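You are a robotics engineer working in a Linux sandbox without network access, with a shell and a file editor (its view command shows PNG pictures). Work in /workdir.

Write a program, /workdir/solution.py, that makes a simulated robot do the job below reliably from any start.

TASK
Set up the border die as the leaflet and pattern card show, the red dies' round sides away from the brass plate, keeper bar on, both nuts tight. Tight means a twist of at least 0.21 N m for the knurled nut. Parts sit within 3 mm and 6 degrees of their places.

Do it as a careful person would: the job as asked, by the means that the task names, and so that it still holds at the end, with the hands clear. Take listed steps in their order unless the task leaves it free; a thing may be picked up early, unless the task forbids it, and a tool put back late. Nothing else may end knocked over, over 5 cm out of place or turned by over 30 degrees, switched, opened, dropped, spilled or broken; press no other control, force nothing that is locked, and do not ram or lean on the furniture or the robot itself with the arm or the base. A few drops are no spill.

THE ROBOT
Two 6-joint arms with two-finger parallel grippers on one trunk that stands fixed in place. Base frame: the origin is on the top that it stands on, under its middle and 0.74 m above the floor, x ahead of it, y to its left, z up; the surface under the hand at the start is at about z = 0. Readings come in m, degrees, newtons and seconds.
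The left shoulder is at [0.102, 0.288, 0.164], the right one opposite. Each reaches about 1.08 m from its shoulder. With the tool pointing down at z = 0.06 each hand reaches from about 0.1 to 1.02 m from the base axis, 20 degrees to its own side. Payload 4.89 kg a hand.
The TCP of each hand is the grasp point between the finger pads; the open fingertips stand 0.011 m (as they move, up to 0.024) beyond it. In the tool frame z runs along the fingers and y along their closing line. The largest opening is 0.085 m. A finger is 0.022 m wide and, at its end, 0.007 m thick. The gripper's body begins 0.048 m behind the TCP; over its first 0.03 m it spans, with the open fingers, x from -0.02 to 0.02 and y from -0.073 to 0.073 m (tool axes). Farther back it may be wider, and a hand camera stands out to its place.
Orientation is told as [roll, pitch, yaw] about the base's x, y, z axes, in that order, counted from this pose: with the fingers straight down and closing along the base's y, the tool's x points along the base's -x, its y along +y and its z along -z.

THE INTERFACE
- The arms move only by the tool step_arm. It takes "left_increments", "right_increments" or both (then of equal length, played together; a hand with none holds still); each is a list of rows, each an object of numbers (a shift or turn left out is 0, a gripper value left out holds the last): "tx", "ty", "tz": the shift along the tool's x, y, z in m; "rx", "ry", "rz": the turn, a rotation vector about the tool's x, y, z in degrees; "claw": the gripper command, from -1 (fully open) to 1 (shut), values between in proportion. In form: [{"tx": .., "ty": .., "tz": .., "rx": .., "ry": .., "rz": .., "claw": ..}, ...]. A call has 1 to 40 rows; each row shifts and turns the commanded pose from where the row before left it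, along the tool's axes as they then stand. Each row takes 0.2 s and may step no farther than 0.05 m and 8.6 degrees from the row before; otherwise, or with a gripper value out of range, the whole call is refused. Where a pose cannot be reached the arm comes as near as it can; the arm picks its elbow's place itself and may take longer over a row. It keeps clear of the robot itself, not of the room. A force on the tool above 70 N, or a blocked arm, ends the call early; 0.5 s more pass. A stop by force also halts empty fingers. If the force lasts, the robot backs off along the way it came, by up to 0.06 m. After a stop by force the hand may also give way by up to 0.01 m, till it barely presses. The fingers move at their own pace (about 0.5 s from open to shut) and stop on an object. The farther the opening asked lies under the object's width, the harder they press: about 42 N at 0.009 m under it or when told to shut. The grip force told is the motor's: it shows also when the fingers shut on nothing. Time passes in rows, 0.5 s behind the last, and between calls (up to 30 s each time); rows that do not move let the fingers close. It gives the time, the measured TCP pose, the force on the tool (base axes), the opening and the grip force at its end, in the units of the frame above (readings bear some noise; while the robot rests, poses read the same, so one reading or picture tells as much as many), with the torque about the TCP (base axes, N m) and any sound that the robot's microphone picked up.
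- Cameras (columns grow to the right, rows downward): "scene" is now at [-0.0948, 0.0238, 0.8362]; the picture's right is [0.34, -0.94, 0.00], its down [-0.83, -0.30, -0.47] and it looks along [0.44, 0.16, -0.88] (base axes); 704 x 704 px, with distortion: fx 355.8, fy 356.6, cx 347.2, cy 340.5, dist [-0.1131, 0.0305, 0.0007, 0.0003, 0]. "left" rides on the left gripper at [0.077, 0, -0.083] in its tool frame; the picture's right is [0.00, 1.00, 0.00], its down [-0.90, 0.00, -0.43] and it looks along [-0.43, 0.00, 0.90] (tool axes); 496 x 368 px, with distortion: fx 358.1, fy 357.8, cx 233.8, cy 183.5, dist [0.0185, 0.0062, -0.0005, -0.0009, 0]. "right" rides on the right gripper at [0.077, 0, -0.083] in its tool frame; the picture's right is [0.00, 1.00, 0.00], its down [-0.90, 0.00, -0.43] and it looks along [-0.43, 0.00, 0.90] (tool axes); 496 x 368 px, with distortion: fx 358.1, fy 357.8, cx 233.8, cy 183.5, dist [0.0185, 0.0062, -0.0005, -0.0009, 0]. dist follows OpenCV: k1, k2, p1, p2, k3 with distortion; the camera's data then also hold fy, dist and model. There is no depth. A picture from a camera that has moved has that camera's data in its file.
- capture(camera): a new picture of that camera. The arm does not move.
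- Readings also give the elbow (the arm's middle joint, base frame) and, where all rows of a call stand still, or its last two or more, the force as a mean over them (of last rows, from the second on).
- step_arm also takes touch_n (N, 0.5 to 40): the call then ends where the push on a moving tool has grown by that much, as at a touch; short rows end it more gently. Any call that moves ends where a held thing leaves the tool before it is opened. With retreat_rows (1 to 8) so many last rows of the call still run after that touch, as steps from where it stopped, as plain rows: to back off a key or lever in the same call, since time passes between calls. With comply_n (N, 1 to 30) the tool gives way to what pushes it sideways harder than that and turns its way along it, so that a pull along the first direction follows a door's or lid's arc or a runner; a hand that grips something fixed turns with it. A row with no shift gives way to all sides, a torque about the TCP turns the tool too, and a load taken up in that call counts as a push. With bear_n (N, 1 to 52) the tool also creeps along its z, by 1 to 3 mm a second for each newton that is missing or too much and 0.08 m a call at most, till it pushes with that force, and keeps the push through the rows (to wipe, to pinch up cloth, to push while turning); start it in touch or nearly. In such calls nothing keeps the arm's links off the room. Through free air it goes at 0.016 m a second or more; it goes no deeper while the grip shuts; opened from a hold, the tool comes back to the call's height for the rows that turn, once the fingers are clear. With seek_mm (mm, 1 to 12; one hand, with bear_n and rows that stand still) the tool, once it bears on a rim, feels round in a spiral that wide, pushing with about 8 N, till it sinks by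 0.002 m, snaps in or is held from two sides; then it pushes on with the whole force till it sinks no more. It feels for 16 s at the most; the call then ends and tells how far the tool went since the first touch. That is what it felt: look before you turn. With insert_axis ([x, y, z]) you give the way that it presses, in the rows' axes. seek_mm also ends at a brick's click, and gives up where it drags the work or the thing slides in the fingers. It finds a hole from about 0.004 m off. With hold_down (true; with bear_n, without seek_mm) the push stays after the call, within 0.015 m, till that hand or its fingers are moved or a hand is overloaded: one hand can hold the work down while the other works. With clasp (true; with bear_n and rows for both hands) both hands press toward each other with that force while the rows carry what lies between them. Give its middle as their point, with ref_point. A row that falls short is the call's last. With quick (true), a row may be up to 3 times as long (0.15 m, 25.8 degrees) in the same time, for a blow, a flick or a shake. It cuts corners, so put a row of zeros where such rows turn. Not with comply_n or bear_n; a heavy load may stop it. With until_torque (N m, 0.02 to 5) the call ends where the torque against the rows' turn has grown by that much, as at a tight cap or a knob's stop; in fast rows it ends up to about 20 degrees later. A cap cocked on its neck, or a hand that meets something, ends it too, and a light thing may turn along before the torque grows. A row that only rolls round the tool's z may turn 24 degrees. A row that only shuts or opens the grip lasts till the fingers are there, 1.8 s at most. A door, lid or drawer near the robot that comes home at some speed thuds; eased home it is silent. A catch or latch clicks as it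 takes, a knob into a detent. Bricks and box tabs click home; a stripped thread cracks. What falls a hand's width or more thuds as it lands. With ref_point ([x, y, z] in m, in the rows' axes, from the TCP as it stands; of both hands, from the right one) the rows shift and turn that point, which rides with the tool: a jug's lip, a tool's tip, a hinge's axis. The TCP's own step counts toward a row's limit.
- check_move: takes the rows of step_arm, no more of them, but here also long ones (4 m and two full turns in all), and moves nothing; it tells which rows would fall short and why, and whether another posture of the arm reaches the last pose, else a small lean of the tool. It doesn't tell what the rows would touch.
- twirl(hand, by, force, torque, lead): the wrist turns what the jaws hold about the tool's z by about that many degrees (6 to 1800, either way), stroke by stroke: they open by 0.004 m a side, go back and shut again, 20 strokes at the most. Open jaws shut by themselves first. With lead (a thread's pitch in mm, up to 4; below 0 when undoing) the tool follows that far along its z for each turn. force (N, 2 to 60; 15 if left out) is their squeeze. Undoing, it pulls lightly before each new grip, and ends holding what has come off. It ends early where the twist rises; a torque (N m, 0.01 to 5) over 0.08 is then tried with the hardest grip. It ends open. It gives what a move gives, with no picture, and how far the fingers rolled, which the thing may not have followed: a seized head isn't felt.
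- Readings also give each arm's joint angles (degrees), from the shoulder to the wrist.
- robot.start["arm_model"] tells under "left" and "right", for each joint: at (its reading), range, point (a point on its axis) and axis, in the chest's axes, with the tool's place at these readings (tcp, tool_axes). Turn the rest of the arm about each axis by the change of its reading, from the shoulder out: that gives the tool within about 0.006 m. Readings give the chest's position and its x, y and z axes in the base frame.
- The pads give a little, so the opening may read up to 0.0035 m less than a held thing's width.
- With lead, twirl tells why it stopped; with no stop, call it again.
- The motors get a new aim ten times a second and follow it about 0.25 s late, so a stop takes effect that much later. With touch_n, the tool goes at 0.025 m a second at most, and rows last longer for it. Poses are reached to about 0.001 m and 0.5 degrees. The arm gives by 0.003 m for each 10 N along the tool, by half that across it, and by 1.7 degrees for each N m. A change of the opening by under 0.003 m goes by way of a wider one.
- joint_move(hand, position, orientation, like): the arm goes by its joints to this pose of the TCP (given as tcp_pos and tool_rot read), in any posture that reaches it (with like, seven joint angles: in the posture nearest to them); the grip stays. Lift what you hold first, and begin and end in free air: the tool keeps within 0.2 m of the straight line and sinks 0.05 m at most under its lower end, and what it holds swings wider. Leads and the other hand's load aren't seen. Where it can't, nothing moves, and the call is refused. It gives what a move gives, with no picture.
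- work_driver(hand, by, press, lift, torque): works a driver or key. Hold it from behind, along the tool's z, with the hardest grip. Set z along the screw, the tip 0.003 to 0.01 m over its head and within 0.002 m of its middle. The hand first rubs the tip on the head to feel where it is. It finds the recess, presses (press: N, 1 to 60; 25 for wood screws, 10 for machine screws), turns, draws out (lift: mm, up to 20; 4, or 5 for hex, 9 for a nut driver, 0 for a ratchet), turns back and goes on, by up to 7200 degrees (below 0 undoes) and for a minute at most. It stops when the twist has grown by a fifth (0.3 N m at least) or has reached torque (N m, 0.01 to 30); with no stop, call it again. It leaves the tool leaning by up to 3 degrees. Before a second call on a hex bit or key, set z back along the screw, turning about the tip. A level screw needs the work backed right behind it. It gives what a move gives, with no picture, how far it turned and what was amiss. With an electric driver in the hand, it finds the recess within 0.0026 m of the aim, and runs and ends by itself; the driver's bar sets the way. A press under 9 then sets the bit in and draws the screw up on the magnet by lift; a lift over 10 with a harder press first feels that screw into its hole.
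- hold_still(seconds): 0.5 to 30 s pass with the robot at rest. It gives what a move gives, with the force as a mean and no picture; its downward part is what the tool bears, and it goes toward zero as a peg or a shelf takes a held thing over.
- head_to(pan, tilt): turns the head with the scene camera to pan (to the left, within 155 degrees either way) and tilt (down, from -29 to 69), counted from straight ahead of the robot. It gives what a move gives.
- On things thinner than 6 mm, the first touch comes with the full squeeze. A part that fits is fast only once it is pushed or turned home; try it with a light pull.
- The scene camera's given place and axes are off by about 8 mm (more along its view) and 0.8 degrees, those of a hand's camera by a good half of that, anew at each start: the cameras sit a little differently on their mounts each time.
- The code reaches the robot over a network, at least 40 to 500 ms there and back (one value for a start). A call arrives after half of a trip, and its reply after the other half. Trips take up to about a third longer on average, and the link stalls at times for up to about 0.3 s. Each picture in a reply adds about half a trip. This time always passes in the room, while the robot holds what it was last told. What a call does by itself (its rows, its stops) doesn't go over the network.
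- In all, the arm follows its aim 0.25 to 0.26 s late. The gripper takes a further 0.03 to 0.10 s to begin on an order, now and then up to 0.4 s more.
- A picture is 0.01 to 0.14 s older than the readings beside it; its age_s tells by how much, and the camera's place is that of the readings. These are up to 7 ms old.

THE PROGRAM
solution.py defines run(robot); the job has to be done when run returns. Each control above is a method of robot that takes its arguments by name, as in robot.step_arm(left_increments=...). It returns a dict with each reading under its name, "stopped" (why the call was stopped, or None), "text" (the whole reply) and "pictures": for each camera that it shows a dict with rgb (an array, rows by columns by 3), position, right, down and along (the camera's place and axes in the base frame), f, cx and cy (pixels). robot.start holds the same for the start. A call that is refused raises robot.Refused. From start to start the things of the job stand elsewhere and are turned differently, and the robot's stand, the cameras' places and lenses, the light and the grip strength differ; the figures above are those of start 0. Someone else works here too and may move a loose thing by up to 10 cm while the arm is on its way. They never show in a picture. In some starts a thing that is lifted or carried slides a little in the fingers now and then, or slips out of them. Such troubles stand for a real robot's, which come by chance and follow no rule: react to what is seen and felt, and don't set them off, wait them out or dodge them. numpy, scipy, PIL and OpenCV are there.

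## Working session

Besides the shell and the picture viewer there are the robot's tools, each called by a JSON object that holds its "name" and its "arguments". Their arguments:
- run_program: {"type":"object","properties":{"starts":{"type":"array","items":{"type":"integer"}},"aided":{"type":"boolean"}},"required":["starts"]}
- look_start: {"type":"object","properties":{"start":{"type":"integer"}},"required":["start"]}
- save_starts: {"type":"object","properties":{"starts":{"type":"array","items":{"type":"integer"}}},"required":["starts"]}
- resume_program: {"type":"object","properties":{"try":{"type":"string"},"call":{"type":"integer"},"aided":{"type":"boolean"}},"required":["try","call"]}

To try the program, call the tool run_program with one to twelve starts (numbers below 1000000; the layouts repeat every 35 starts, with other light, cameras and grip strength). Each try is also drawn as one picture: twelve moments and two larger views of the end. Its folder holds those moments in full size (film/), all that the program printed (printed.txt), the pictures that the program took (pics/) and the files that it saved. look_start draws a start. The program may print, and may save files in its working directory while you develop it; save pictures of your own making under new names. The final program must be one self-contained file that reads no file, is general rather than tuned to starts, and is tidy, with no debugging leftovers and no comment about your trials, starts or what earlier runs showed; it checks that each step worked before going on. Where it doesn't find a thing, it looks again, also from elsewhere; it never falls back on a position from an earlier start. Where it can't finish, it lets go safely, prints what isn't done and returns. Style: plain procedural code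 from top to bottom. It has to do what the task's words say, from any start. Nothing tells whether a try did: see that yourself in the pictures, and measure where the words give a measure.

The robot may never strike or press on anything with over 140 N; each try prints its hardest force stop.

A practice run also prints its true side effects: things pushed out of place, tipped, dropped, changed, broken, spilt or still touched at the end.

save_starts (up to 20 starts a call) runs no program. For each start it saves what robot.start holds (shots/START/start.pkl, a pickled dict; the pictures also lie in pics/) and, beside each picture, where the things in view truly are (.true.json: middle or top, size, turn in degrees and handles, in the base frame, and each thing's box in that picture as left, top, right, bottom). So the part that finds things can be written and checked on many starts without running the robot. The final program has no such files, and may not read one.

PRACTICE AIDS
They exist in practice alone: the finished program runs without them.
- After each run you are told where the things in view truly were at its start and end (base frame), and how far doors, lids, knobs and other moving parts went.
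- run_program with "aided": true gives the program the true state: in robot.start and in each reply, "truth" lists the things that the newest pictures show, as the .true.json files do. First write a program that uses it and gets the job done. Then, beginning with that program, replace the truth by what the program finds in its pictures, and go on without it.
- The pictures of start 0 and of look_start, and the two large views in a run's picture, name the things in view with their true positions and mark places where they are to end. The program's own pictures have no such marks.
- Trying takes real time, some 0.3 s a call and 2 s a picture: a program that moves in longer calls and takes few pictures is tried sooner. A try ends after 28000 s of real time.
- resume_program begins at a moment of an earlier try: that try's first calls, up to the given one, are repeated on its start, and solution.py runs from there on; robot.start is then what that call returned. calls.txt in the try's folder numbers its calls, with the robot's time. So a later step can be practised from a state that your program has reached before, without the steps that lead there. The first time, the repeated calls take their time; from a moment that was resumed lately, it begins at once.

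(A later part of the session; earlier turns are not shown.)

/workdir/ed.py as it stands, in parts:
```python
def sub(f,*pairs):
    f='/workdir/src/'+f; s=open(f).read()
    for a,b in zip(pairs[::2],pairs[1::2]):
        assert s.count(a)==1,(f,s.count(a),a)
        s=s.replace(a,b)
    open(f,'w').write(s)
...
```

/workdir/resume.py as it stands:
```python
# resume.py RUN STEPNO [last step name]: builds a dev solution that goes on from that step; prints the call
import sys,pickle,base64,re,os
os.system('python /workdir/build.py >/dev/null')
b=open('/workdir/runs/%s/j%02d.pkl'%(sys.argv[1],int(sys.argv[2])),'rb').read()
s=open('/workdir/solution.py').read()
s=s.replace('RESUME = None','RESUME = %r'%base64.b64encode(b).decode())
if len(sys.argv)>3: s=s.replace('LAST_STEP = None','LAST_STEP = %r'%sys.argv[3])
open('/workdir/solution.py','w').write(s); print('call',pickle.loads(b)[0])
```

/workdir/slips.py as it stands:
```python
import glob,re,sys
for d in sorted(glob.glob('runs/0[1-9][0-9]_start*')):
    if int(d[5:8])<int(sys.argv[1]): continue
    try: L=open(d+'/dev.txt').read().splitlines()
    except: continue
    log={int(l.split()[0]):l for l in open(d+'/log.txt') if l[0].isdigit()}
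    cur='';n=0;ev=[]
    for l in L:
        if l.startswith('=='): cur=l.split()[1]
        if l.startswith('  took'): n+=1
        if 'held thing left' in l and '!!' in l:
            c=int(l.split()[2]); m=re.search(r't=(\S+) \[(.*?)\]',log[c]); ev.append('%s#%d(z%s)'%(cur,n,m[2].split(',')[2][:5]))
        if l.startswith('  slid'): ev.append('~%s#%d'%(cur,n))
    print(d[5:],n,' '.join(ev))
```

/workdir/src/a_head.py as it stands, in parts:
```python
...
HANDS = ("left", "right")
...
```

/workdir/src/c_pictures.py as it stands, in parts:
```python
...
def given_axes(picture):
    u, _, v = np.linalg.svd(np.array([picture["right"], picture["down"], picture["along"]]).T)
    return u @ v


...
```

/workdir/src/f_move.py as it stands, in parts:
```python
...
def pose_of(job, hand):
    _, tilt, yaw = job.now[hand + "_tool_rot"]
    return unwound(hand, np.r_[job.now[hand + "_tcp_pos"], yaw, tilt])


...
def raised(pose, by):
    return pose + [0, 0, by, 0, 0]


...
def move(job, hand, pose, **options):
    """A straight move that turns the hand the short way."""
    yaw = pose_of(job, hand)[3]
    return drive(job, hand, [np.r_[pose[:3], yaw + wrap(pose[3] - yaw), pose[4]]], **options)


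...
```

```bash
cd /workdir && sed -n 1,330p src/g_job.py
```

```text
# ---------------------------------------------------------------- getting to know the table

def holder_views(job, hand, scale):
    """Pictures of the holder from straight above, along it both ways at both ends, and from its near side."""
    holder, views = job.holder, []
    front = wrap(yaw_of(holder) + 90, 180)
    for x, distance, yaws, tilts in ((0, 0.27, (0, 25, -25, -50, 50), (25, 15)), (0.1, 0.19, (90, 70), (0,)),
                                     (-0.1, 0.19, (90, 70), (0,)), (0, 0.32, (0, 25, -25), (0, 15)),
                                     (-0.1, 0.19, (-90, -70), (0,)), (0.1, 0.19, (-90, -70), (0,))):
        middle = holder.place + x * heading(front + 90) + HOLDER_TOP * UP
        attitudes = [(front + yaw, tilt) for tilt in tilts for yaw in yaws]
        views.append(look_at(job, hand, middle, distance * scale, attitudes))
    return [view for view in views if view]


def calibrate(job, hand):
    """Finds the holder's exact pose, as this hand reaches it, together with the mount of the hand's camera."""
    for scale in (1, 1.2, 1.4):
        job.mount[hand][:] = 0
        views = holder_views(job, hand, scale)
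        if len(views) < 3:
            continue
        holder = fit_mount(views, job.holder)
        print("holder", hand, holder.place.round(4), round(yaw_of(holder), 2), "q", round(holder.quality, 2), len(views), (job.mount[hand] * 1000).round(1))  #D
        if holder.quality > 0.42:
            job.holder = job.holder_by_hand[hand] = turn_from_brass(views, holder)
            for view in views:
                note_things(job, view)
            return
    raise RuntimeError("the holder could not be measured")


def fit_mount(views, rough):
    """Sets the camera's mount so that the views, taken in one by one, agree on the holder's pose; gives that pose."""
    corners = np.c_[box_outline(0.24, HOLDER_WIDTH), np.full(4, HOLDER_TOP)]
    holder, shown, guess = new_thing("holder", rough.place, rough.axes), [], np.zeros(9)

    def errors(values):
        views[0].mount[:] = values[:6]
        holder.place, holder.axes = np.r_[rough.place[:2] + values[6:8], 0], turned(yaw_of(rough) + np.degrees(values[8]))
        misses = [project(view, holder.place + corners @ holder.axes.T) - pixels for view, pixels in zip(views, shown)]
        return np.r_[np.ravel(misses), values[:6] / [0.004, 0.004, 0.008, 0.006, 0.006, 0.006]]

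    for view in views:
        heights, pitches = ((-0.004, 0, 0.004), 0) if shown else (np.linspace(-0.02, 0.02, 11), 4)
        fits = [refine([view], measure_bar(view, holder, height, pitches), (0.01, 0.01, 0.01, 0.01, 0.01, 0.05))
                for height in heights]
        alone = max(fits, key=lambda fit: fit.support)
        print("   alone", alone.place.round(4), round(alone.quality, 2))  #D
        shown.append(project(view, alone.place + corners @ alone.axes.T))
        guess = least_squares(errors, guess, x_scale=0.001, loss="soft_l1").x
        errors(guess)
    return refine(views, holder, (0.01, 0.01, 0.0001, 0, 0, 0.05), mount_leeway=(0.005,) * 3 + (0.01,) * 3)


def turn_from_brass(views, holder):
    """The holder, turned end for end if need be, so that the brass plate is on its -y side."""
    brass = {}
    for side in (-1, 1):
        plate = np.array([point_of(holder, x, side * HOLDER_WIDTH / 2, z)
                          for x in np.linspace(-0.04, 0.04, 17) for z in (0.01, 0.014, 0.018)])
        facing = [view for view in views
                  if side * (camera_of(view)[0] - holder.place) @ holder.axes[:, 1] > HOLDER_WIDTH / 2 + 0.03]
        brass[side] = max([share(view, "brass", plate) for view in facing], default=0.2)
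    print("brass", brass)  #D
    return new_thing("holder", holder.place, holder.axes @ turned(0 if brass[-1] > brass[1] else 180), True)


def use_hand(job, hand):
    other = HANDS[hand == "left"]
    if not job.parked[other]:
        park(job, other)
    job.parked[hand] = False
    job.holder = job.holder_by_hand.get(hand, job.holder)


def head_view(job, outward):
    """A picture from the head, with both arms upright and turned outward by about that angle."""
    for hand in sorted(HANDS, key=job.parked.get):
        park(job, hand, outward)
    job.parked = dict.fromkeys(HANDS, outward < 0)
    return look(job, "scene")


def note_parts(job, view):
    if "keeper bar" not in job.done:
        job.keeper = find_keeper(job, view) or job.keeper
    note_things(job, view)


def get_ready(job):
    """Lifts the hands, finds the holder, the leaflet and the card, and then the parts."""
    for hand in HANDS:
        pose = pose_of(job, hand)
        move(job, hand, raised(pose, max(0, 0.42 - pose[2])))
    job.now = job.robot.head_to(pan=0, tilt=65)
    note_walls(job, look(job, "scene"))
    for angle, pan, tilt in ((-5, 0, 65), (15, 0, 55), (-5, 20, 62), (15, -20, 62)):
        job.now = job.robot.head_to(pan=pan, tilt=tilt)
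        view = head_view(job, angle)
        note_walls(job, view)
        rough = find_holder(view)
        sheets = rough and find_sheets(job, view, rough)
        if sheets:
            break
    else:
        raise RuntimeError("the holder, the leaflet and the card were not all found")
    rough = measure_bar(view, rough, 0)
    job.holder, job.sheets = rough, sheets
    for hand in HANDS:
        use_hand(job, hand)
        calibrate(job, hand)
    view.mount[:3] += (job.holder.place - rough.place) * [1, 1, 0] @ view.given_axes
    job.sheets = find_sheets(job, view, job.holder) or job.sheets
    note_parts(job, view)
    print("rough", rough.place.round(4), round(rough.quality, 2), "wall", job.wall, "keeper", job.keeper and job.keeper.place.round(3), [(t.kind, t.place[:2].round(3).tolist()) for t in job.things])  #D
    dev_view(job, view)  #D


def failures(job, thing):
    """How often a thing has been tried in vain at its place. Close to the leaflet or the card it may be a print."""
    doubt = 2 * (not thing.measured and from_sheets(job, thing.place) < 0.025)
    return doubt + sum(kind == thing.kind and apart(place, thing.place) < 0.025 for kind, place in job.failures)


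def known(job, kind, tries):
    """The things of a kind with fewer failures than that, the most promising first."""
    things = [thing for thing in job.things + [job.keeper] if thing and thing.kind == kind and failures(job, thing) < tries]
    return sorted(things, key=lambda thing: (not thing.astray, failures(job, thing) // 2, apart(thing.place, job.focus)))


def search(job, kind, tries):
    """Looks for a kind of part with the head, then with each hand's camera all over its side of the table.

    Each time that more tries are allowed, it looks from other places.
    """
    print("search", kind)  #D
    shift = (18, 0, -18)[tries // 2 % 3]
    for angle in (-5, 45 - abs(shift)):
        if not known(job, kind, tries):
            note_parts(job, head_view(job, angle))
    for hand, (radius, inward) in product(HANDS, SEARCH_SPOTS):
        if known(job, kind, tries):
            return
        use_hand(job, hand)
        angle = -SIDE[hand] * (inward + shift)
        attitudes = [(angle + turn, tilt) for tilt in ((45, 30) if radius < 0.2 else (15, 0)) for turn in (0, 30, -30)]
        view = look_at(job, hand, np.r_[BASE[hand], 0] + radius * heading(angle), 0.36, attitudes)
        if view:
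            note_parts(job, view)


# ---------------------------------------------------------------- picking up

def pad_pose(point, yaw, tilt):
    """The pose that puts the lowest spot of the finger pads at a point."""
    return np.r_[point + tool_axes(yaw, tilt) @ [PAD_HALF * np.sign(tilt), 0, -FINGERTIP], yaw, tilt]


def lying_grasps(die):
    """Ways to hold a lying die so that a quarter turn of the hand stands it up, or just to lay it elsewhere."""
    head = bearing(die.axes[:, 2])
    shank, middle = (die.place + along * heading(head) - 0.008 * UP for along in (0.018, DIE_TOP / 2))
    options = [(0, pad_pose(shank, head, 50), 0.032, -40, False), (0.5, pad_pose(shank, head + 180, -40), 0.032, 50, False)]
    for turn, tilt, shift in product(range(0, 360, 15), (0, 30, 45, 60), (0, 0.009, -0.009)):
        across, askew = abs(wrap(turn, 180)) < 45, abs(wrap(turn, 90))
        point = shank + shift * heading(head) if across else middle + shift * heading(head + 90)
        if askew <= (30 if across else 15):
            options.append((5 + tilt / 45 + askew / 15 + 100 * abs(shift), pad_pose(point, head + turn, tilt),
                            0.032 + askew / 3000 if across else 0.066, tilt, False))
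    return options


def grasp_options(thing):
    """Ways to hold a thing: (cost, pose, opening, the hand's tilt to put it down, whether fit to seat it)."""
    yaw, turns, nut = yaw_of(thing), range(0, 360, 15), thing.kind == "nut"
    if thing.kind == "keeper":
        return [(20 * abs(x) + tilt / 10, pad_pose(point_of(thing, x, 0, 0.002), yaw + turn, tilt), 0.047, tilt, True)
                for x in (0, 0.015, -0.015, 0.03, -0.03) for turn in (0, 180) for tilt in (0, 20, 30)]
    if thing.astray:
        top = point_of(thing, 0, 0, NUT_TOP if nut else DIE_TOP)
        return [(tilt / 30 + (thing.stretch - 1) * abs(wrap(turn, 180)) / 5 + 400 * (0.011 - depth),
                 pad_pose(np.r_[top[:2], max(top[2] - depth, 0.002)], yaw + turn + 90 * nut, tilt),
                 0.038 if nut else 0.028, 40 if nut and thing.stretch > 1.2 else tilt, False)
                for turn, tilt, depth in product(turns, (0, 30), (0.011, 0.007, 0.003))]
    if nut:
        return [(cost, pad_pose(point_of(thing, 0, 0, 0.003), turn, tilt), 0.04, tilt, tilt == 0)
                for turn in turns for tilt, cost in ((0, 0), (30, 1), (45, 1.5), (60, 2.5))]
    if thing.axes[2, 2] < 0.5:
        return lying_grasps(thing)
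    options = []
    for turn in turns:
        askew = abs(wrap(turn, 90)) * thing.measured
        square = not thing.measured or turn % (180 if thing.kind == "red" else 90) == 0
        options += [(cost + askew / 15, pad_pose(point_of(thing, 0, 0, 0.027), yaw + turn, tilt),
                     0.03 if askew else 0.026, tilt, square and tilt == 0)
                    for tilt, cost in ((0, 0), (45, 1), (30, 1.4), (60, 2), (72, 3))]
    return options


def seat_yaws(job, kind, turn):
    """The hand's yaws at which it may seat a thing that it holds turned by that much."""
    turns = {"red": [turn], "nut": [0, 180, 90, 270]}.get(kind, [0, 180])
    return [yaw_of(job.holder) + each for each in turns]


def reaches_seat(job, hand, kind, seat, turn):
    arm = arm_shape(hand, np.r_[point_of(job.holder, *seat) + 0.04 * UP, 0, 0])
    return (arm.radius > 0.235 and arm.elbow[1] - 0.09 > job.wall
            and any(abs(wrap(yaw - arm.plane)) < 170 for yaw in seat_yaws(job, kind, turn)))


def hover_over(thing, pose):
    return backed(pose, 0.15 if thing.kind == "keeper" else BACK_OFF)


def plan_grasp(job, thing, seat):
    """The best grasp of a thing that a hand can get to, with the way there; None if there is none."""
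    grasps = []
    for hand in HANDS:
        cylinders = obstacles(job, hand, thing)
        for cost, pose, opening, upright, square in grasp_options(thing):
            arm, points, hover = arm_shape(hand, pose), gripper_points(opening), hover_over(thing, pose)
            twist = abs(wrap(pose[3] - arm.plane))
            if twist > 168 or (arm.radius < 0.25 and not pose[4]) or apart(pose, POLE) < 0.06:
                continue
            room = min(room_for(job, hand, each, points, cylinders) for each in (pose, hover))
            direct = square and reaches_seat(job, hand, thing.kind, seat, pose[3] - yaw_of(thing))
            cost += 1.5 * (not direct) + 200 * max(0, 0.01 - room) + 8 * max(0, arm.stretch - 0.5) + twist / 400
            cost += (2 if thing.measured else 0.5) * job.parked[hand] + 0.003 * abs(unwound(hand, pose)[3] - pose_of(job, hand)[3])
            cost += 3 * sum(apart(hover, tried) < 0.03 and abs(wrap(hover[3] - tried[3])) < 50 for tried in job.bad_views)
            if room > 0:
                grasps.append(SimpleNamespace(cost=cost, hand=hand, thing=thing, pose=pose, hover=hover,
                                              opening=opening, upright=upright, direct=direct))
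    for grasp in sorted(grasps, key=lambda each: each.cost)[:40]:
        use_hand(job, grasp.hand)
        grasp.route = find_route(job, grasp.hand, grasp.hover, gripper_points(grasp.opening), obstacles(job, grasp.hand), [grasp.pose])
        print("  plan", thing.kind, grasp.hand, grasp.pose.round(3), round(grasp.cost, 2), grasp.direct, bool(grasp.route))  #D
        if grasp.route:
            return grasp
    return None


def approach(job, thing, seat):
    """Brings a hand over a thing and measures it from there, till the hand is lined up; gives the grasp."""
    steady = False
    for looks in range(5):
        grasp = plan_grasp(job, thing, seat)
        if grasp is None:
            break
        off = pose_of(job, grasp.hand) - unwound(grasp.hand, grasp.hover)
        if looks and np.linalg.norm(off[:3]) < 0.01 and np.linalg.norm(off[3:]) < 10:
            return grasp
        if not drive(job, grasp.hand, grasp.route, rest=2, opening=0.085 if not looks else 0.06):
            break
        view = look(job, grasp.hand)
        note_things(job, view)
        found = measure(job, view, thing)
        dev_view(job, view, found)  #D
        if found is None:
            job.bad_views.append(grasp.hover)
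            break
        if steady and apart(found.place, thing.place) < 0.003:
            return grasp
        steady, thing = thing.measured, found
        if thing.kind == "keeper":
            job.keeper = thing
    job.failures.append((thing.kind, head_of(thing)))
    return None


def approach_astray(job, thing, seat):
    """Looks at a fallen part from two places above it and brings a hand over it; gives the grasp."""
    job.failures.append((thing.kind, thing.place))
    hand = min(HANDS, key=lambda each: abs(apart(thing.place, BASE[each]) - 0.42))
    use_hand(job, hand)
    outward, views, blobs = bearing(thing.place[:2] - BASE[hand]), [], []
    for side in (-1, 1):
        point = thing.place + 0.035 * side * heading(outward + 90) + HEAD_MIDDLE * UP
        view = look_at(job, hand, point, 0.22, [(outward + turn, 25) for turn in (0, 40, -40, 80, -80)])
        near = [blob for blob in (loose_blobs(job, view, thing.kind) if view else []) if apart(blob.place, thing.place) < 0.04]
        if not near:
            forget(job, thing, 0.001 if view and thing.astray else -1)
            return None
        views.append(view)
        blobs.append(min(near, key=lambda blob: apart(blob.place, thing.place)))
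    found = measure_astray(views, blobs)
    if found:
        forget(job, thing, 0.001)
        forget(job, found, 0.025)
        job.things.append(found)
    grasp = found and plan_grasp(job, found, seat)
    return grasp if grasp and drive(job, grasp.hand, grasp.route, rest=2, opening=grasp.opening) else None


def holds(job, hand):
    return job.now[hand + "_grip_width"] > 0.006 and job.now[hand + "_finger_force"] > 5


def let_go(job, grasp):
    """Opens the fingers just enough and draws them back along themselves."""
    set_opening(job, grasp.hand, grasp.opening)
    move(job, grasp.hand, hover_over(grasp.thing, pose_of(job, grasp.hand)), rest=2)


def take(job, grasp):
    """Goes down to the thing, closes on it and lifts it; notes how it sits in the hand."""
    hand, thing = grasp.hand, grasp.thing
    set_opening(job, hand, grasp.opening)
    if (settle(job, hand, backed(grasp.pose, 0.03 if thing.kind in PATTERN else 0.018))
            and move(job, hand, grasp.pose, step=0.005, touch_n=8)):
        settle(job, hand, grasp.pose)
    pose = pose_of(job, hand)
    if np.linalg.norm((pose - grasp.pose)[:3]) < 0.004:
        width = set_opening(job, hand, 0)
        grasp.offset = (thing.place - pose[:3]) @ tool_axes(*pose[3:]) * [1, 0, 1]
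        grasp.turn = round((grasp.pose[3] - yaw_of(thing)) / 90) * 90
        grasp.direct &= abs(width - {"keeper": KEEPER_WIDTH, "nut": NUT_WIDTH}.get(thing.kind, HEAD_WIDTH)) < 0.003
        print("  took", job.now[hand + "_grip_width"], job.now[hand + "_finger_force"], grasp.offset.round(4), job.now[hand + "_ft_force"])  #D
    if not holds(job, grasp.hand):
        job.failures.append((thing.kind, head_of(thing)))
        return False
    forget(job, new_thing(thing.kind, head_of(thing)), 0.025)
    job.keeper = None if thing.kind == "keeper" else job.keeper
    return (move(job, hand, raised(pose, 0.01), step=0.01) and move(job, hand, raised(backed(pose, BACK_OFF), 0.003))
            and holds(job, grasp.hand))


# ---------------------------------------------------------------- putting down
```

```bash
cd /workdir && sed -n 331,640p src/g_job.py
```

```text
def pose_to_put(grasp, place, yaw):
    """The hand's pose at which the held thing stands upright at a place."""
    return np.r_[place - tool_axes(yaw, grasp.upright) @ grasp.offset, yaw, grasp.upright]


def load_points(job, grasp):
    """Points on the gripper and on the underside of what it holds, in the tool frame."""
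    length, width = (KEEPER_LENGTH, KEEPER_WIDTH) if grasp.thing.kind == "keeper" else (0.026, 0.026)
    under = np.array([(x, y, 0) for x in np.linspace(-length / 2, length / 2, int(length / 0.02) + 1)
                      for y in (-width / 2, width / 2)])
    return np.vstack([gripper_points(job.now[grasp.hand + "_grip_width"]), grasp.offset + under @ tool_axes(0, grasp.upright)])


def carry(job, grasp, targets):
    """Carries the thing over the first of the targets (place, hand's yaw) that is in reach; gives that target."""
    points, cylinders = load_points(job, grasp), obstacles(job, grasp.hand)
    for place, yaw in targets:
        pose = pose_to_put(grasp, place, yaw)
        over = raised(pose, max(CARRY_HEIGHT - pose[2], STUD_TOP + 0.016 - place[2]))
        route = (room_for(job, grasp.hand, over, points, cylinders) > 0.002
                 and find_route(job, grasp.hand, over, points, cylinders, [pose]))
        if route:
            return (place, yaw) if drive(job, grasp.hand, route, rest=2) and holds(job, grasp.hand) else None
    return None


def check_hold(job, grasp):
    """Looks how the thing sits between the fingers now, and notes it if it has slid, or the keeper bar has swung."""
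    view, pose = look(job, grasp.hand), pose_of(job, grasp.hand)
    axes, kind = tool_axes(*pose[3:]), grasp.thing.kind
    pinch = pose[:3] + axes @ [0, 0, min(grasp.offset[2], FINGERTIP) - 0.008]

    def swung(lean):
        place = pinch + tool_axes(pose[3], pose[4] + lean) @ (grasp.offset + (pose[:3] - pinch) @ axes)
        return new_thing(kind, place, turned(pose[3], pose[4] - grasp.upright + lean) @ turned(-grasp.turn))

    leans, play_x = (range(-24, 25), 0.006) if kind == "keeper" else ([0], 0.0016)
    shifts = shift_grid(play_x * axes[:, 0], 0.009 * axes[:, 2], 0.0008) + 0.007 * axes[:, 2]
    still, slid = (refine([view], guess, (0.0005, 0.0003, 0.002, 0, 0.03 * (kind == "keeper"), 0.01), axes)
                   for guess in (swung(0), best_match(view, [swung(lean) for lean in leans], shifts)))
    found = slid if slid.support > 1.25 * still.support else still
    offset = (found.place - pose[:3]) @ axes * [1, 0, 1]
    upright = pose[4] - np.degrees(np.arctan2(found.axes[:, 2] @ heading(pose[3]), found.axes[2, 2]))
    print("  hold", ((offset - grasp.offset) * 1000).round(1), round(upright - grasp.upright, 1), "q", round(still.quality, 2), round(slid.quality, 2), still.support, slid.support, job.now[grasp.hand + "_grip_width"])  #D
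    dev_view(job, view, found)  #D
    dev_hold(job, swung(0), axes)  #D
    if found.quality > 0.4 and abs(upright - grasp.upright) > 2:
        print("  slid and swung", ((offset - grasp.offset) * 1000).round(1), round(upright - grasp.upright, 1))  #D
        grasp.offset, grasp.upright = offset, upright
    elif found.quality > 0.4 and offset[2] - grasp.offset[2] > 0.004:
        print("  slid", ((offset - grasp.offset) * 1000).round(1))  #D
        grasp.offset[2] = offset[2]


def height_over(job, grasp, place):
    pose = pose_of(job, grasp.hand)
    return (pose[:3] + tool_axes(*pose[3:]) @ grasp.offset - place)[2]


def lower(job, grasp, place, yaw, entry, touch, beyond=0.003):
    """Lowers the thing to its place, from the entry's height on till it touches; tells how high it stays."""
    hand, pose = grasp.hand, pose_to_put(grasp, place, yaw)
    if (move(job, hand, raised(pose, pose_of(job, hand)[2] - pose[2])) and settle(job, hand, raised(pose, entry + 0.005))):
        move(job, hand, raised(pose, -beyond), step=0.003, touch_n=touch)
    print("  lowered", round(height_over(job, grasp, place) * 1000, 1), ((pose_of(job, grasp.hand) - pose) * [1000, 1000, 1000, 1, 1]).round(1), bool(job.now["stopped"]), job.now[grasp.hand + "_ft_force"])  #D
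    return height_over(job, grasp, place)


def feel_in(job, grasp, place, push, spiral):
    down = -UP @ tool_axes(0, grasp.upright)
    play(job, grasp.hand, [{}] * 3, bear_n=push, seek_mm=spiral, insert_axis=down.tolist())
    print("  felt", round(height_over(job, grasp, place) * 1000, 1), (job.now["stopped"] or "")[28:90])  #D
    return height_over(job, grasp, place)


def free_spots(job, grasp):
    """Places on the table, with a yaw of the hand, where the thing can be left within good reach of both hands."""
    cylinders, points = obstacles(job, grasp.hand), gripper_points(grasp.opening)
    here, spots, targets = pose_of(job, grasp.hand), [], []
    relay = grasp.thing.axes[2, 2] < 0.5 and grasp.upright == grasp.pose[4]

    def suits(pose):
        return (abs(wrap(pose[3] - arm_shape(grasp.hand, pose).plane)) < 155
                and all(room_for(job, grasp.hand, backed(pose, by), points, cylinders) > 0.008 for by in (0, BACK_OFF)))

    for x in np.arange(0.12, 0.56, 0.02):
        for y in np.arange(-0.3, 0.31, 0.02):
            place = np.array([x, y, 0])
            if (all(0.3 < apart(place, BASE[hand]) < 0.78 for hand in HANDS) and apart(place, POLE) > 0.16
                    and from_sheets(job, place) > 0.06):
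                wanted = 0.08 if grasp.thing.astray or relay else 0.055
                spots.append((apart(place, here) + 10 * max(0, wanted - room_at(job, cylinders, place[None])), place))
    for _, place in sorted(spots, key=lambda spot: spot[0])[:80]:
        if all(apart(place, listed) > 0.045 for listed, _ in targets):
            poses = [unwound(grasp.hand, pose_to_put(grasp, place, here[3] + turn)) for turn in range(0, 360, 30)]
            poses = [pose for pose in poses if suits(pose) and (not relay or suits(pad_pose(
                place, bearing(grasp.thing.axes[:, 2]) + pose[3] - grasp.pose[3], 50)))]
            targets += [(place, pose[3]) for pose in sorted(poses, key=lambda pose: abs(pose[3] - here[3]))[:4:2]]
    return targets[:20]


def touch_down(job, hand):
    """Lowers what a hand holds straight down, till it touches."""
    move(job, hand, raised(pose_of(job, hand), -0.3), step=0.01, touch_n=4)


def release(job, hand):
    """Opens the fingers a little and lifts the hand straight up."""
    set_opening(job, hand, job.now[hand + "_grip_width"] + 0.012)
    move(job, hand, raised(pose_of(job, hand), BACK_OFF))


def set_aside(job, grasp):
    """Stands the held thing on a free spot, from where it can be taken straight from above, or else puts it back."""
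    thing = grasp.thing
    spots = free_spots(job, grasp) if thing.kind != "keeper" else []
    target = carry(job, grasp, spots + [(thing.place * [1, 1, 0], grasp.pose[3])] * (not thing.astray))
    if target:
        lower(job, grasp, *target, 0.012, 4, beyond=0.04)
    elif holds(job, grasp.hand):
        touch_down(job, grasp.hand)
    if not (target and holds(job, grasp.hand)):
        return look_below(job, grasp)
    release(job, grasp.hand)
    job.focus = target[0]
    job.failures = [(kind, place) for kind, place in job.failures if apart(place, job.focus) > 0.06]
    if thing.kind == "keeper":
        job.keeper = thing
    else:
        job.things.append(new_thing(thing.kind, target[0]))


def look_below(job, grasp):
    """After a miss or a slip: opens the hand, draws it back and looks where the thing is now."""
    job.focus = pose_of(job, grasp.hand)[:3]
    job.dropped.add(grasp.thing.kind)
    let_go(job, grasp)
    set_opening(job, grasp.hand, 0.085)
    view = look(job, grasp.hand)
    note_parts(job, view)
    dev_view(job, view, None)  #D


def seat_die(job, grasp, place, yaw):
    entry = HOLDER_TOP - POCKET_FLOOR
    height = lower(job, grasp, place, yaw, entry, 12)
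    for _ in range(2):
        if height > 0.003 and holds(job, grasp.hand):
            height = feel_in(job, grasp, place, 10, 4)
    return height < 0.006


def seat_keeper(job, grasp, place, yaw):
    height = lower(job, grasp, place, yaw, STUD_TOP - BOSS_TOP, 8)
    for _ in range(3):
        if height > 0.002 and holds(job, grasp.hand):
            height = feel_in(job, grasp, place, 10, 3)
    return height < 0.003


def mean_twist(job, hand):
    return np.mean([job.robot.hold_still(seconds=0.5)[hand + "_moment"][2] for _ in range(5)])


def reach_round_nut(job, grasp, place, height):
    """Opens the fingers and sets them anew round a nut that is on its stud, that far over its seat."""
    hand = grasp.hand
    set_opening(job, hand, 0.038)
    grasp.offset = np.array([0, 0, FINGERTIP + 0.002])
    pose = pose_to_put(grasp, place + height * UP, arm_shape(hand, pose_of(job, hand)).plane + 60)
    drive(job, hand, [np.r_[pose_of(job, hand)[:3], pose[3:]]])
    settle(job, hand, pose)


def tighten(job, grasp):
    """Turns the nut on in small steps with the hardest grip; gives the greatest twist that the wrist measured."""
    hand = grasp.hand
    zero, greatest = mean_twist(job, hand), 0
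    set_opening(job, hand, 0)
    for _ in range(55):
        if greatest > TWIST_AIM or not play(job, hand, [{"rz": 2}]) or not holds(job, grasp.hand):
            break
        if job.now[hand + "_moment"][2] - zero > max(greatest, 0.15):
            greatest = max(greatest, mean_twist(job, hand) - zero)
    print("  tighten", round(zero, 3), round(greatest, 3), "steps", _, job.now[hand + "_finger_force"], job.now[hand + "_grip_width"], dev_nuts(job, hand))  #D
    return greatest


def seat_nut(job, grasp, place, yaw):
    """Puts the nut on its stud, runs it down and tightens it. If it binds on the way, it is turned back first."""
    lower(job, grasp, place, yaw, STUD_TOP - BOSS_TOP - KEEPER_TOP, 5)
    if not holds(job, grasp.hand) or feel_in(job, grasp, place, 8, 3) > 0.017 or not holds(job, grasp.hand):
        return False
    reach_round_nut(job, grasp, place, NUT_TRAVEL)
    twists = []
    for _ in range(12):
        job.now = job.robot.twirl(hand=grasp.hand, by=720, force=25, lead=THREAD_MM, torque=0.2)
        height = height_over(job, grasp, place)
        print("  twirl", round(height * 1000, 1), job.now["stopped"], job.now["fingers rolled"], job.now[grasp.hand + "_tool_rot"], dev_nuts(job, grasp.hand))  #D
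        if job.now["stopped"] and height > 0.004:
            job.now = job.robot.twirl(hand=grasp.hand, by=-180, force=25, lead=-THREAD_MM)
        elif job.now["stopped"] or height < -0.001:
            reach_round_nut(job, grasp, place, 0)
            twists.append(tighten(job, grasp))
            if twists[-1] > TWIST_SURE or sum(twist > TWIST_NEEDED for twist in twists) > 1:
                return True
    let_go(job, grasp)
    raise RuntimeError("a nut did not get tight")


def shows_seated(job, grasp, place):
    """Looks whether the part is on its seat; takes a red die out again if it faces the wrong way."""
    kind, pose = grasp.thing.kind, pose_of(job, grasp.hand)
    let_go(job, grasp)
    if kind == "nut":
        return True
    view, seated = look(job, grasp.hand), new_thing(kind, place, job.holder.axes)
    if kind == "keeper":
        found = measure_bar(view, seated, place[2])
        dev_view(job, view, found)  #D
        print("  shows", (found.place - place).round(4), round(found.quality, 2))  #D
        return found.quality > 0.3 and apart(found.place, place) < 0.004
    top = point_of(seated, 0, 0, DIE_TOP) + shift_grid([0.005, 0, 0], [0, 0.005, 0], 0.001)
    print("  shows", round(share(view, kind, top), 2))  #D
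    if share(view, kind, top) < 0.2:
        return False
    grasp.thing, grasp.pose = turn_to_arc(view, seated) if kind == "red" else seated, pose
    if grasp.thing.axes[:, 1] @ job.holder.axes[:, 1] > 0.9:
        return True
    take(job, grasp)
    return False


def install(job, grasp, seat, put_in):
    """Carries the held part to its seat and puts it in, with a second go if it catches; tells whether it is in."""
    place = point_of(job.holder, *seat)
    for _ in range(2):
        here = pose_of(job, grasp.hand)[3]
        yaws = sorted(seat_yaws(job, grasp.thing.kind, grasp.turn),
                      key=lambda yaw: abs(unwound(grasp.hand, np.r_[place, yaw, 0])[3] - here))
        target = holds(job, grasp.hand) and carry(job, grasp, [(place, yaw) for yaw in yaws])
        if not target:
            break
        check_hold(job, grasp)
        if put_in(job, grasp, *target):
            return shows_seated(job, grasp, place)
    print("  recover", job.now["stopped"], job.now[grasp.hand + "_grip_width"])  #D
    return False


def fit_part(job, name, kind, seat, put_in):
    """Finds a part of this kind and puts it to its seat, which is given in the holder's frame."""
    print("==", name, job.now["time"])  #D
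    job.focus, tries = job.holder.place, 2
    for _ in range(20):
        while tries <= 8 and not known(job, kind, tries):
            search(job, kind, tries)
            tries += 2 * (not known(job, kind, tries))
        if not known(job, kind, tries):
            raise RuntimeError(f"no {name} was found that a hand could take")
        thing = known(job, kind, tries)[0]
        astray = thing.astray or kind in job.dropped - {"keeper"} and failures(job, thing) % 2
        grasp = (approach_astray if astray else approach)(job, thing, seat)
        if grasp is None:
            continue
        if take(job, grasp) and grasp.direct and install(job, grasp, seat, put_in):
            job.seated.append(new_thing(kind, point_of(job.holder, *seat), job.holder.axes))
            job.done.append(name)
            return
        if holds(job, grasp.hand):
            set_aside(job, grasp)
        else:
            look_below(job, grasp)
    raise RuntimeError(f"the {name} could not be put in")


def run(robot):
    unknown = SimpleNamespace(place=np.array([0.3, 0, 0]), axes=turned(-90), size=(3, 1, SHEETS[0][2]))
    job = SimpleNamespace(robot=robot, now=robot.start, done=[], seated=[], things=[], keeper=None, dropped=set(),
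                          failures=[], bad_views=[], focus=None,
                          holder=new_thing("holder", [2, 0, 0]), holder_by_hand={}, wall=-0.56, far=0.8,
                          sheets=[unknown], wood_colour={}, parked=dict.fromkeys(HANDS, False),
                          mount={camera: np.zeros(6) for camera in HANDS + ("scene",)}, camera_offset={})
    for hand in HANDS:
        picture = robot.start["pictures"][hand]
        job.camera_offset[hand] = np.subtract(picture["position"], robot.start[hand + "_tcp_pos"]) @ given_axes(picture)
    steps = [(f"{PATTERN[i]} die for pocket {i + 1}", PATTERN[i], ((i - 4) * PITCH, 0, POCKET_FLOOR), seat_die)
             for i in POCKET_ORDER]
    steps.append(("keeper bar", "keeper", (0, 0, BOSS_TOP), seat_keeper))
    steps += [(f"nut {number}", "nut", (x, 0, BOSS_TOP + KEEPER_TOP), seat_nut) for number, x in ((1, -STUD_X), (2, STUD_X))]
    try:
        get_ready(job)
        for step in steps:
            fit_part(job, *step)
    except (RuntimeError, robot.Refused) as trouble:
        print(f"Stopped, as {trouble}. Not done:", ", ".join(step[0] for step in steps if step[0] not in job.done))
    for hand in HANDS:
        if holds(job, hand):
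            touch_down(job, hand)
            release(job, hand)
        if not job.parked[hand]:
            park(job, hand)
```

{"name": "resume_program", "arguments": {"try": "028_start66", "call": 305, "aided": true}}

```text
start 66: the program crashed; ended at 379 s after 0 calls; force stops 0; side effects: none; picture: runs/029_start66/film.png
truly, at the start (base frame, m): red scale die middle [0.236, 0.115, 0.025], turned 21.0 degrees; yellow dot die middle [0.184, 0.033, 0.025], turned -54.0 degrees; red scale die middle [0.496, -0.03, 0.025], turned 65.0 degrees; blue ring die middle [0.417, 0.123, 0.025], turned 13.0 degrees; green star die middle [0.248, 0.36, 0.025], turned -22.0 degrees; blue ring die middle [0.413, -0.041, 0.025], turned 92.0 degrees; red scale die middle [0.391, -0.149, 0.025], turned 15.0 degrees; yellow dot die middle [0.233, 0.193, 0.025], turned -139.0 degrees; red scale die middle [0.315, -0.389, 0.025], turned -113.0 degrees; keeper bar middle [0.237, -0.089, 0.005], turned -90.0 degrees; knurled nut middle [0.158, 0.212, 0.007], turned -68.0 degrees; knurled nut middle [0.166, -0.194, 0.007], turned 71.0 degrees; pattern card middle [0.578, -0.444, 0.05], turned -85.0 degrees; die leaflet middle [0.642, 0.025, 0.133], turned -87.0 degrees; white line die middle [0.32, -0.32, 0.025], turned -96.0 degrees; white line die middle [0.255, 0.32, 0.025], turned 7.0 degrees
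truly, at the end (base frame, m): red scale die middle [0.325, 0.054, 0.035], turned -90.0 degrees; yellow dot die middle [0.325, 0.081, 0.035], turned 0.0 degrees; red scale die middle [0.325, 0.108, 0.035], turned -90.0 degrees; blue ring die middle [0.325, -0.027, 0.035], turned 0.0 degrees; green star die middle [0.325, 0.0, 0.035], turned 0.0 degrees; blue ring die middle [0.325, 0.027, 0.035], turned 90.0 degrees; red scale die middle [0.325, -0.054, 0.035], turned -90.0 degrees; yellow dot die middle [0.325, -0.081, 0.035], turned -90.0 degrees; red scale die middle [0.325, -0.108, 0.035], turned -90.0 degrees; keeper bar middle [0.237, -0.089, 0.005], turned -90.0 degrees; knurled nut middle [0.158, 0.212, 0.007], turned -68.0 degrees; knurled nut middle [0.166, -0.194, 0.007], turned 71.0 degrees; white line die middle [0.32, -0.32, 0.025], turned -96.0 degrees; die leaflet middle [0.642, 0.025, 0.133], turned -87.0 degrees; pattern card middle [0.578, -0.444, 0.05], turned -85.0 degrees
Traceback (most recent call last):
  File "solution.py", line 1594, in run
    _run(_wrap(robot))
    ~~~~^^^^^^^^^^^^^^
  File "solution.py", line 1495, in run
    picture = robot.start["pictures"][hand]
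              ~~~~~~~~~~~~~~~~~~~~~~~^^^^^^
KeyError: 'left'
```

```bash
cd /workdir && cat ed.py && python - <<'E'
from ed import *
sub('g_job.py','''    for hand in HANDS:
        picture = robot.start["pictures"][hand]
        job.camera_offset[hand] = np.subtract(picture["position"], robot.start[hand + "_tcp_pos"]) @ given_axes(picture)
''','')
sub('g_job.py','''    for hand in HANDS:
        pose = pose_of(job, hand)
        move(job, hand, raised(pose, max(0, 0.42 - pose[2])))
''','''    for hand in HANDS:
        picture = job.now["pictures"][hand]
        job.camera_offset[hand] = np.subtract(picture["position"], job.now[hand + "_tcp_pos"]) @ given_axes(picture)
    for hand in HANDS:
        pose = pose_of(job, hand)
        move(job, hand, raised(pose, max(0, 0.42 - pose[2])))
''')
E
python resume.py 028_start66 9 "keeper bar"
```

```text
def sub(f,*pairs):
    f='/workdir/src/'+f; s=open(f).read()
    for a,b in zip(pairs[::2],pairs[1::2]):
        assert s.count(a)==1,(f,s.count(a),a)
        s=s.replace(a,b)
    open(f,'w').write(s)
def fn(f,name,new):
    import re
    f='/workdir/src/'+f; s=open(f).read()
    m=re.search(r'^def '+name+r'\(.*?(?=^\S(?<![ )\]])|\Z)',s[:],re.S|re.M) if False else None
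    a=s.index('def '+name+'('); m=re.search(r'\n\n\n(?=\S)|\n*\Z',s[a:]); b=a+m.start()
    s=s[:a]+new.strip('\n')+s[b:] if new else s[:a]+s[a+m.end():]
    open(f,'w').write(s)
call 305
```

{"name": "resume_program", "arguments": {"try": "028_start66", "call": 305, "aided": true}}

```text
start 66: the program ran to its end; ended at 444 s after 59 calls; force stops 0; side effects: none; picture: runs/030_start66/film.png
truly, at the start (base frame, m): red scale die middle [0.236, 0.115, 0.025], turned 21.0 degrees; yellow dot die middle [0.184, 0.033, 0.025], turned -54.0 degrees; red scale die middle [0.496, -0.03, 0.025], turned 65.0 degrees; blue ring die middle [0.417, 0.123, 0.025], turned 13.0 degrees; green star die middle [0.248, 0.36, 0.025], turned -22.0 degrees; blue ring die middle [0.413, -0.041, 0.025], turned 92.0 degrees; red scale die middle [0.391, -0.149, 0.025], turned 15.0 degrees; yellow dot die middle [0.233, 0.193, 0.025], turned -139.0 degrees; red scale die middle [0.315, -0.389, 0.025], turned -113.0 degrees; keeper bar middle [0.237, -0.089, 0.005], turned -90.0 degrees; knurled nut middle [0.158, 0.212, 0.007], turned -68.0 degrees; knurled nut middle [0.166, -0.194, 0.007], turned 71.0 degrees; pattern card middle [0.578, -0.444, 0.05], turned -85.0 degrees; die leaflet middle [0.642, 0.025, 0.133], turned -87.0 degrees; white line die middle [0.32, -0.32, 0.025], turned -96.0 degrees; white line die middle [0.255, 0.32, 0.025], turned 7.0 degrees
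truly, at the end (base frame, m): red scale die middle [0.325, 0.055, 0.035], turned -90.0 degrees; yellow dot die middle [0.325, 0.081, 0.035], turned 0.0 degrees; red scale die middle [0.325, 0.108, 0.035], turned -90.0 degrees; blue ring die middle [0.325, -0.027, 0.035], turned 0.0 degrees; green star die middle [0.325, 0.0, 0.035], turned 0.0 degrees; blue ring die middle [0.325, 0.027, 0.035], turned 90.0 degrees; red scale die middle [0.325, -0.054, 0.035], turned -90.0 degrees; yellow dot die middle [0.325, -0.081, 0.035], turned -90.0 degrees; red scale die middle [0.325, -0.108, 0.035], turned -90.0 degrees; keeper bar middle [0.325, 0.0, 0.039], turned -90.0 degrees; knurled nut middle [0.158, 0.212, 0.007], turned -68.0 degrees; knurled nut middle [0.166, -0.194, 0.007], turned 71.0 degrees
calls 59 cpu 3 ['Stopped, as astray. Not done: keeper bar, nut 1, nut 2\n']
```

```bash
cd /workdir && cat runs/030_start66/dev.txt; ls runs/030_start66; python slips.py 2>/dev/null | tail -30
```

```text
== keeper bar 378.5
  plan keeper right [ 0.236 -0.088  0.026 90.     0.   ] 0.12 True True
   measured keeper [ 0.2366 -0.0888  0.0001] -90.4 up 1.0 q 0.76
   vs truth #3 [-0.4  0.2  0.1] yaw -0.4 tilt 0
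  plan keeper right [ 0.237 -0.089  0.026 89.629  0.   ] 0.12 True True
  took 0.0341 33.4 [0.0006 0.     0.0264] [-1.6, -0.9, 2.5]
  DROP keeper [-0.037 -0.036 -0.    -0.202  0.   ] [([0.222, -0.037, 0.005], -90.0, 0)]
  DROP -> [([0.222, -0.037, 0.005], -90.0, 0)]
  recover None 0.0
  plan keeper right [ 0.222 -0.034  0.026 88.5    0.   ] 0.1 True True
   measured keeper [ 0.2219 -0.0368  0.0001] -90.4 up 1.0 q 0.73
   vs truth #35 [-0.1  0.2  0.1] yaw -0.4 tilt 0
  plan keeper right [ 0.222 -0.037  0.026 89.617  0.   ] 0.11 True True
  took 0.0342 33.9 [0.0001 0.     0.0261] [0.0, 0.2, 0.5]
  DROP keeper [-0. -0. -0.  0. -0.] [([0.325, 0.0, 0.039], -90.0, 0)]
  DROP -> [([0.325, 0.0, 0.039], -90.0, 0)]
Stopped, as astray. Not done: keeper bar, nut 1, nut 2
calls.txt
d003.jpg
d032.jpg
d035.jpg
dev.txt
drop1.jpg
drop2.jpg
film
film.png
log.txt
pics
printed.txt
solution.py
v003.pkl
v032.pkl
v035.pkl
```

```bash
cd /workdir && python mm.py v/k1.png 1 3 runs/030_start66/drop1.jpg runs/030_start66/drop2.jpg; cat mm.py; cat devlib.py; cat heads.py | head -30
```

```text
import sys,cv2,numpy as np
# usage: mm.py out scale cols files...
out,sc,cols=sys.argv[1],float(sys.argv[2]),int(sys.argv[3])
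ims=[]
for f in sys.argv[4:]:
    im=cv2.resize(cv2.imread(f),None,fx=sc,fy=sc,interpolation=cv2.INTER_CUBIC if sc>1 else cv2.INTER_AREA)
    cv2.putText(im,f.split('/')[-1],(3,14),0,.5,(0,255,255),1); ims.append(im)
H=max(i.shape[0] for i in ims);W=max(i.shape[1] for i in ims)
ims=[cv2.copyMakeBorder(i,0,H-i.shape[0],0,W-i.shape[1],0) for i in ims]
while len(ims)%cols: ims.append(np.zeros_like(ims[0]))
cv2.imwrite(out,np.vstack([np.hstack(ims[i:i+cols]) for i in range(0,len(ims),cols)]))
import pickle,glob
import solution as S
from solution import *
def loadv(f,mount=None,job=None):
    v=pickle.load(open(f,'rb')); job=job or SimpleNamespace(wood_colour={})
    job.mount={v['camera']:v['mount'].copy() if mount is None else mount}; job.holder=v['holder']; job.wall=v['wall']; job.sheets=v.get('sheets'); job.far=v.get('far',.8); job.keeper=None; job.things=[]; job.seated=v.get('seated',[]); job.dropped=v.get('dropped',set()); job.now=v['now']
    view=make_view(job,v['camera'],v['pic'],v['place']); view.clear=np.unpackbits(v['clear'])[:view.light.size].reshape(view.light.shape).astype(np.float32); view.truth=v['truth']; view.job=job; view.rgb=v['pic']['rgb']
    return view
KIND={'red':'red','blu':'blue','gre':'green','yel':'yellow','whi':'white','knu':'nut','kee':'keeper'}
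from devlib import *
import os,re,json
def heads():
    out=[]
    for d in sorted(glob.glob('runs/0[1-9][0-9]_start*')):
        if int(d[5:8])<15: continue
        P=sorted(glob.glob(d+'/pics/*scene.png'))
        V=[f for f in sorted(glob.glob(d+'/v*.pkl'))[:16] if pickle.load(open(f,'rb'))['camera']=='scene']
        if len(P)>2 and V: out.append((int(d.split('start')[1])%35,P[2],V[0]))
    return out
def loadh(p,f):
    v=pickle.load(open(f,'rb')); pic=json.load(open(p[:-3]+'json')); pic['rgb']=cv2.imread(p)[:,:,::-1]
    job=SimpleNamespace(wood_colour={},mount={'scene':v['mount'].copy()},holder=v['holder'],wall=v['wall'],backdrop=v.get('backdrop'),keeper=None,things=[],seated=[],dropped=set())
    view=make_view(job,'scene',pic,pic['position']); view.job=job
    return view
if __name__=='__main__':
    H=heads(); print(len(H),sorted({s for s,*f in H}))
    ims=[];seen=set()
    for s,p,f in H[::-1]:
        if s in seen or len(ims)>=12: continue
        seen.add(s); v=loadh(p,f)
        im=sample(v.image,project(v,map_points(0)))[::-1,::-1,::-1].astype(np.uint8).copy()
        cv2.putText(im,str(s),(5,250),0,.6,(0,255,255),2); ims.append(im)
    cv2.imwrite('v/a.jpg',np.vstack([np.hstack(ims[i:i+3]) for i in range(0,12,3)]))
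```

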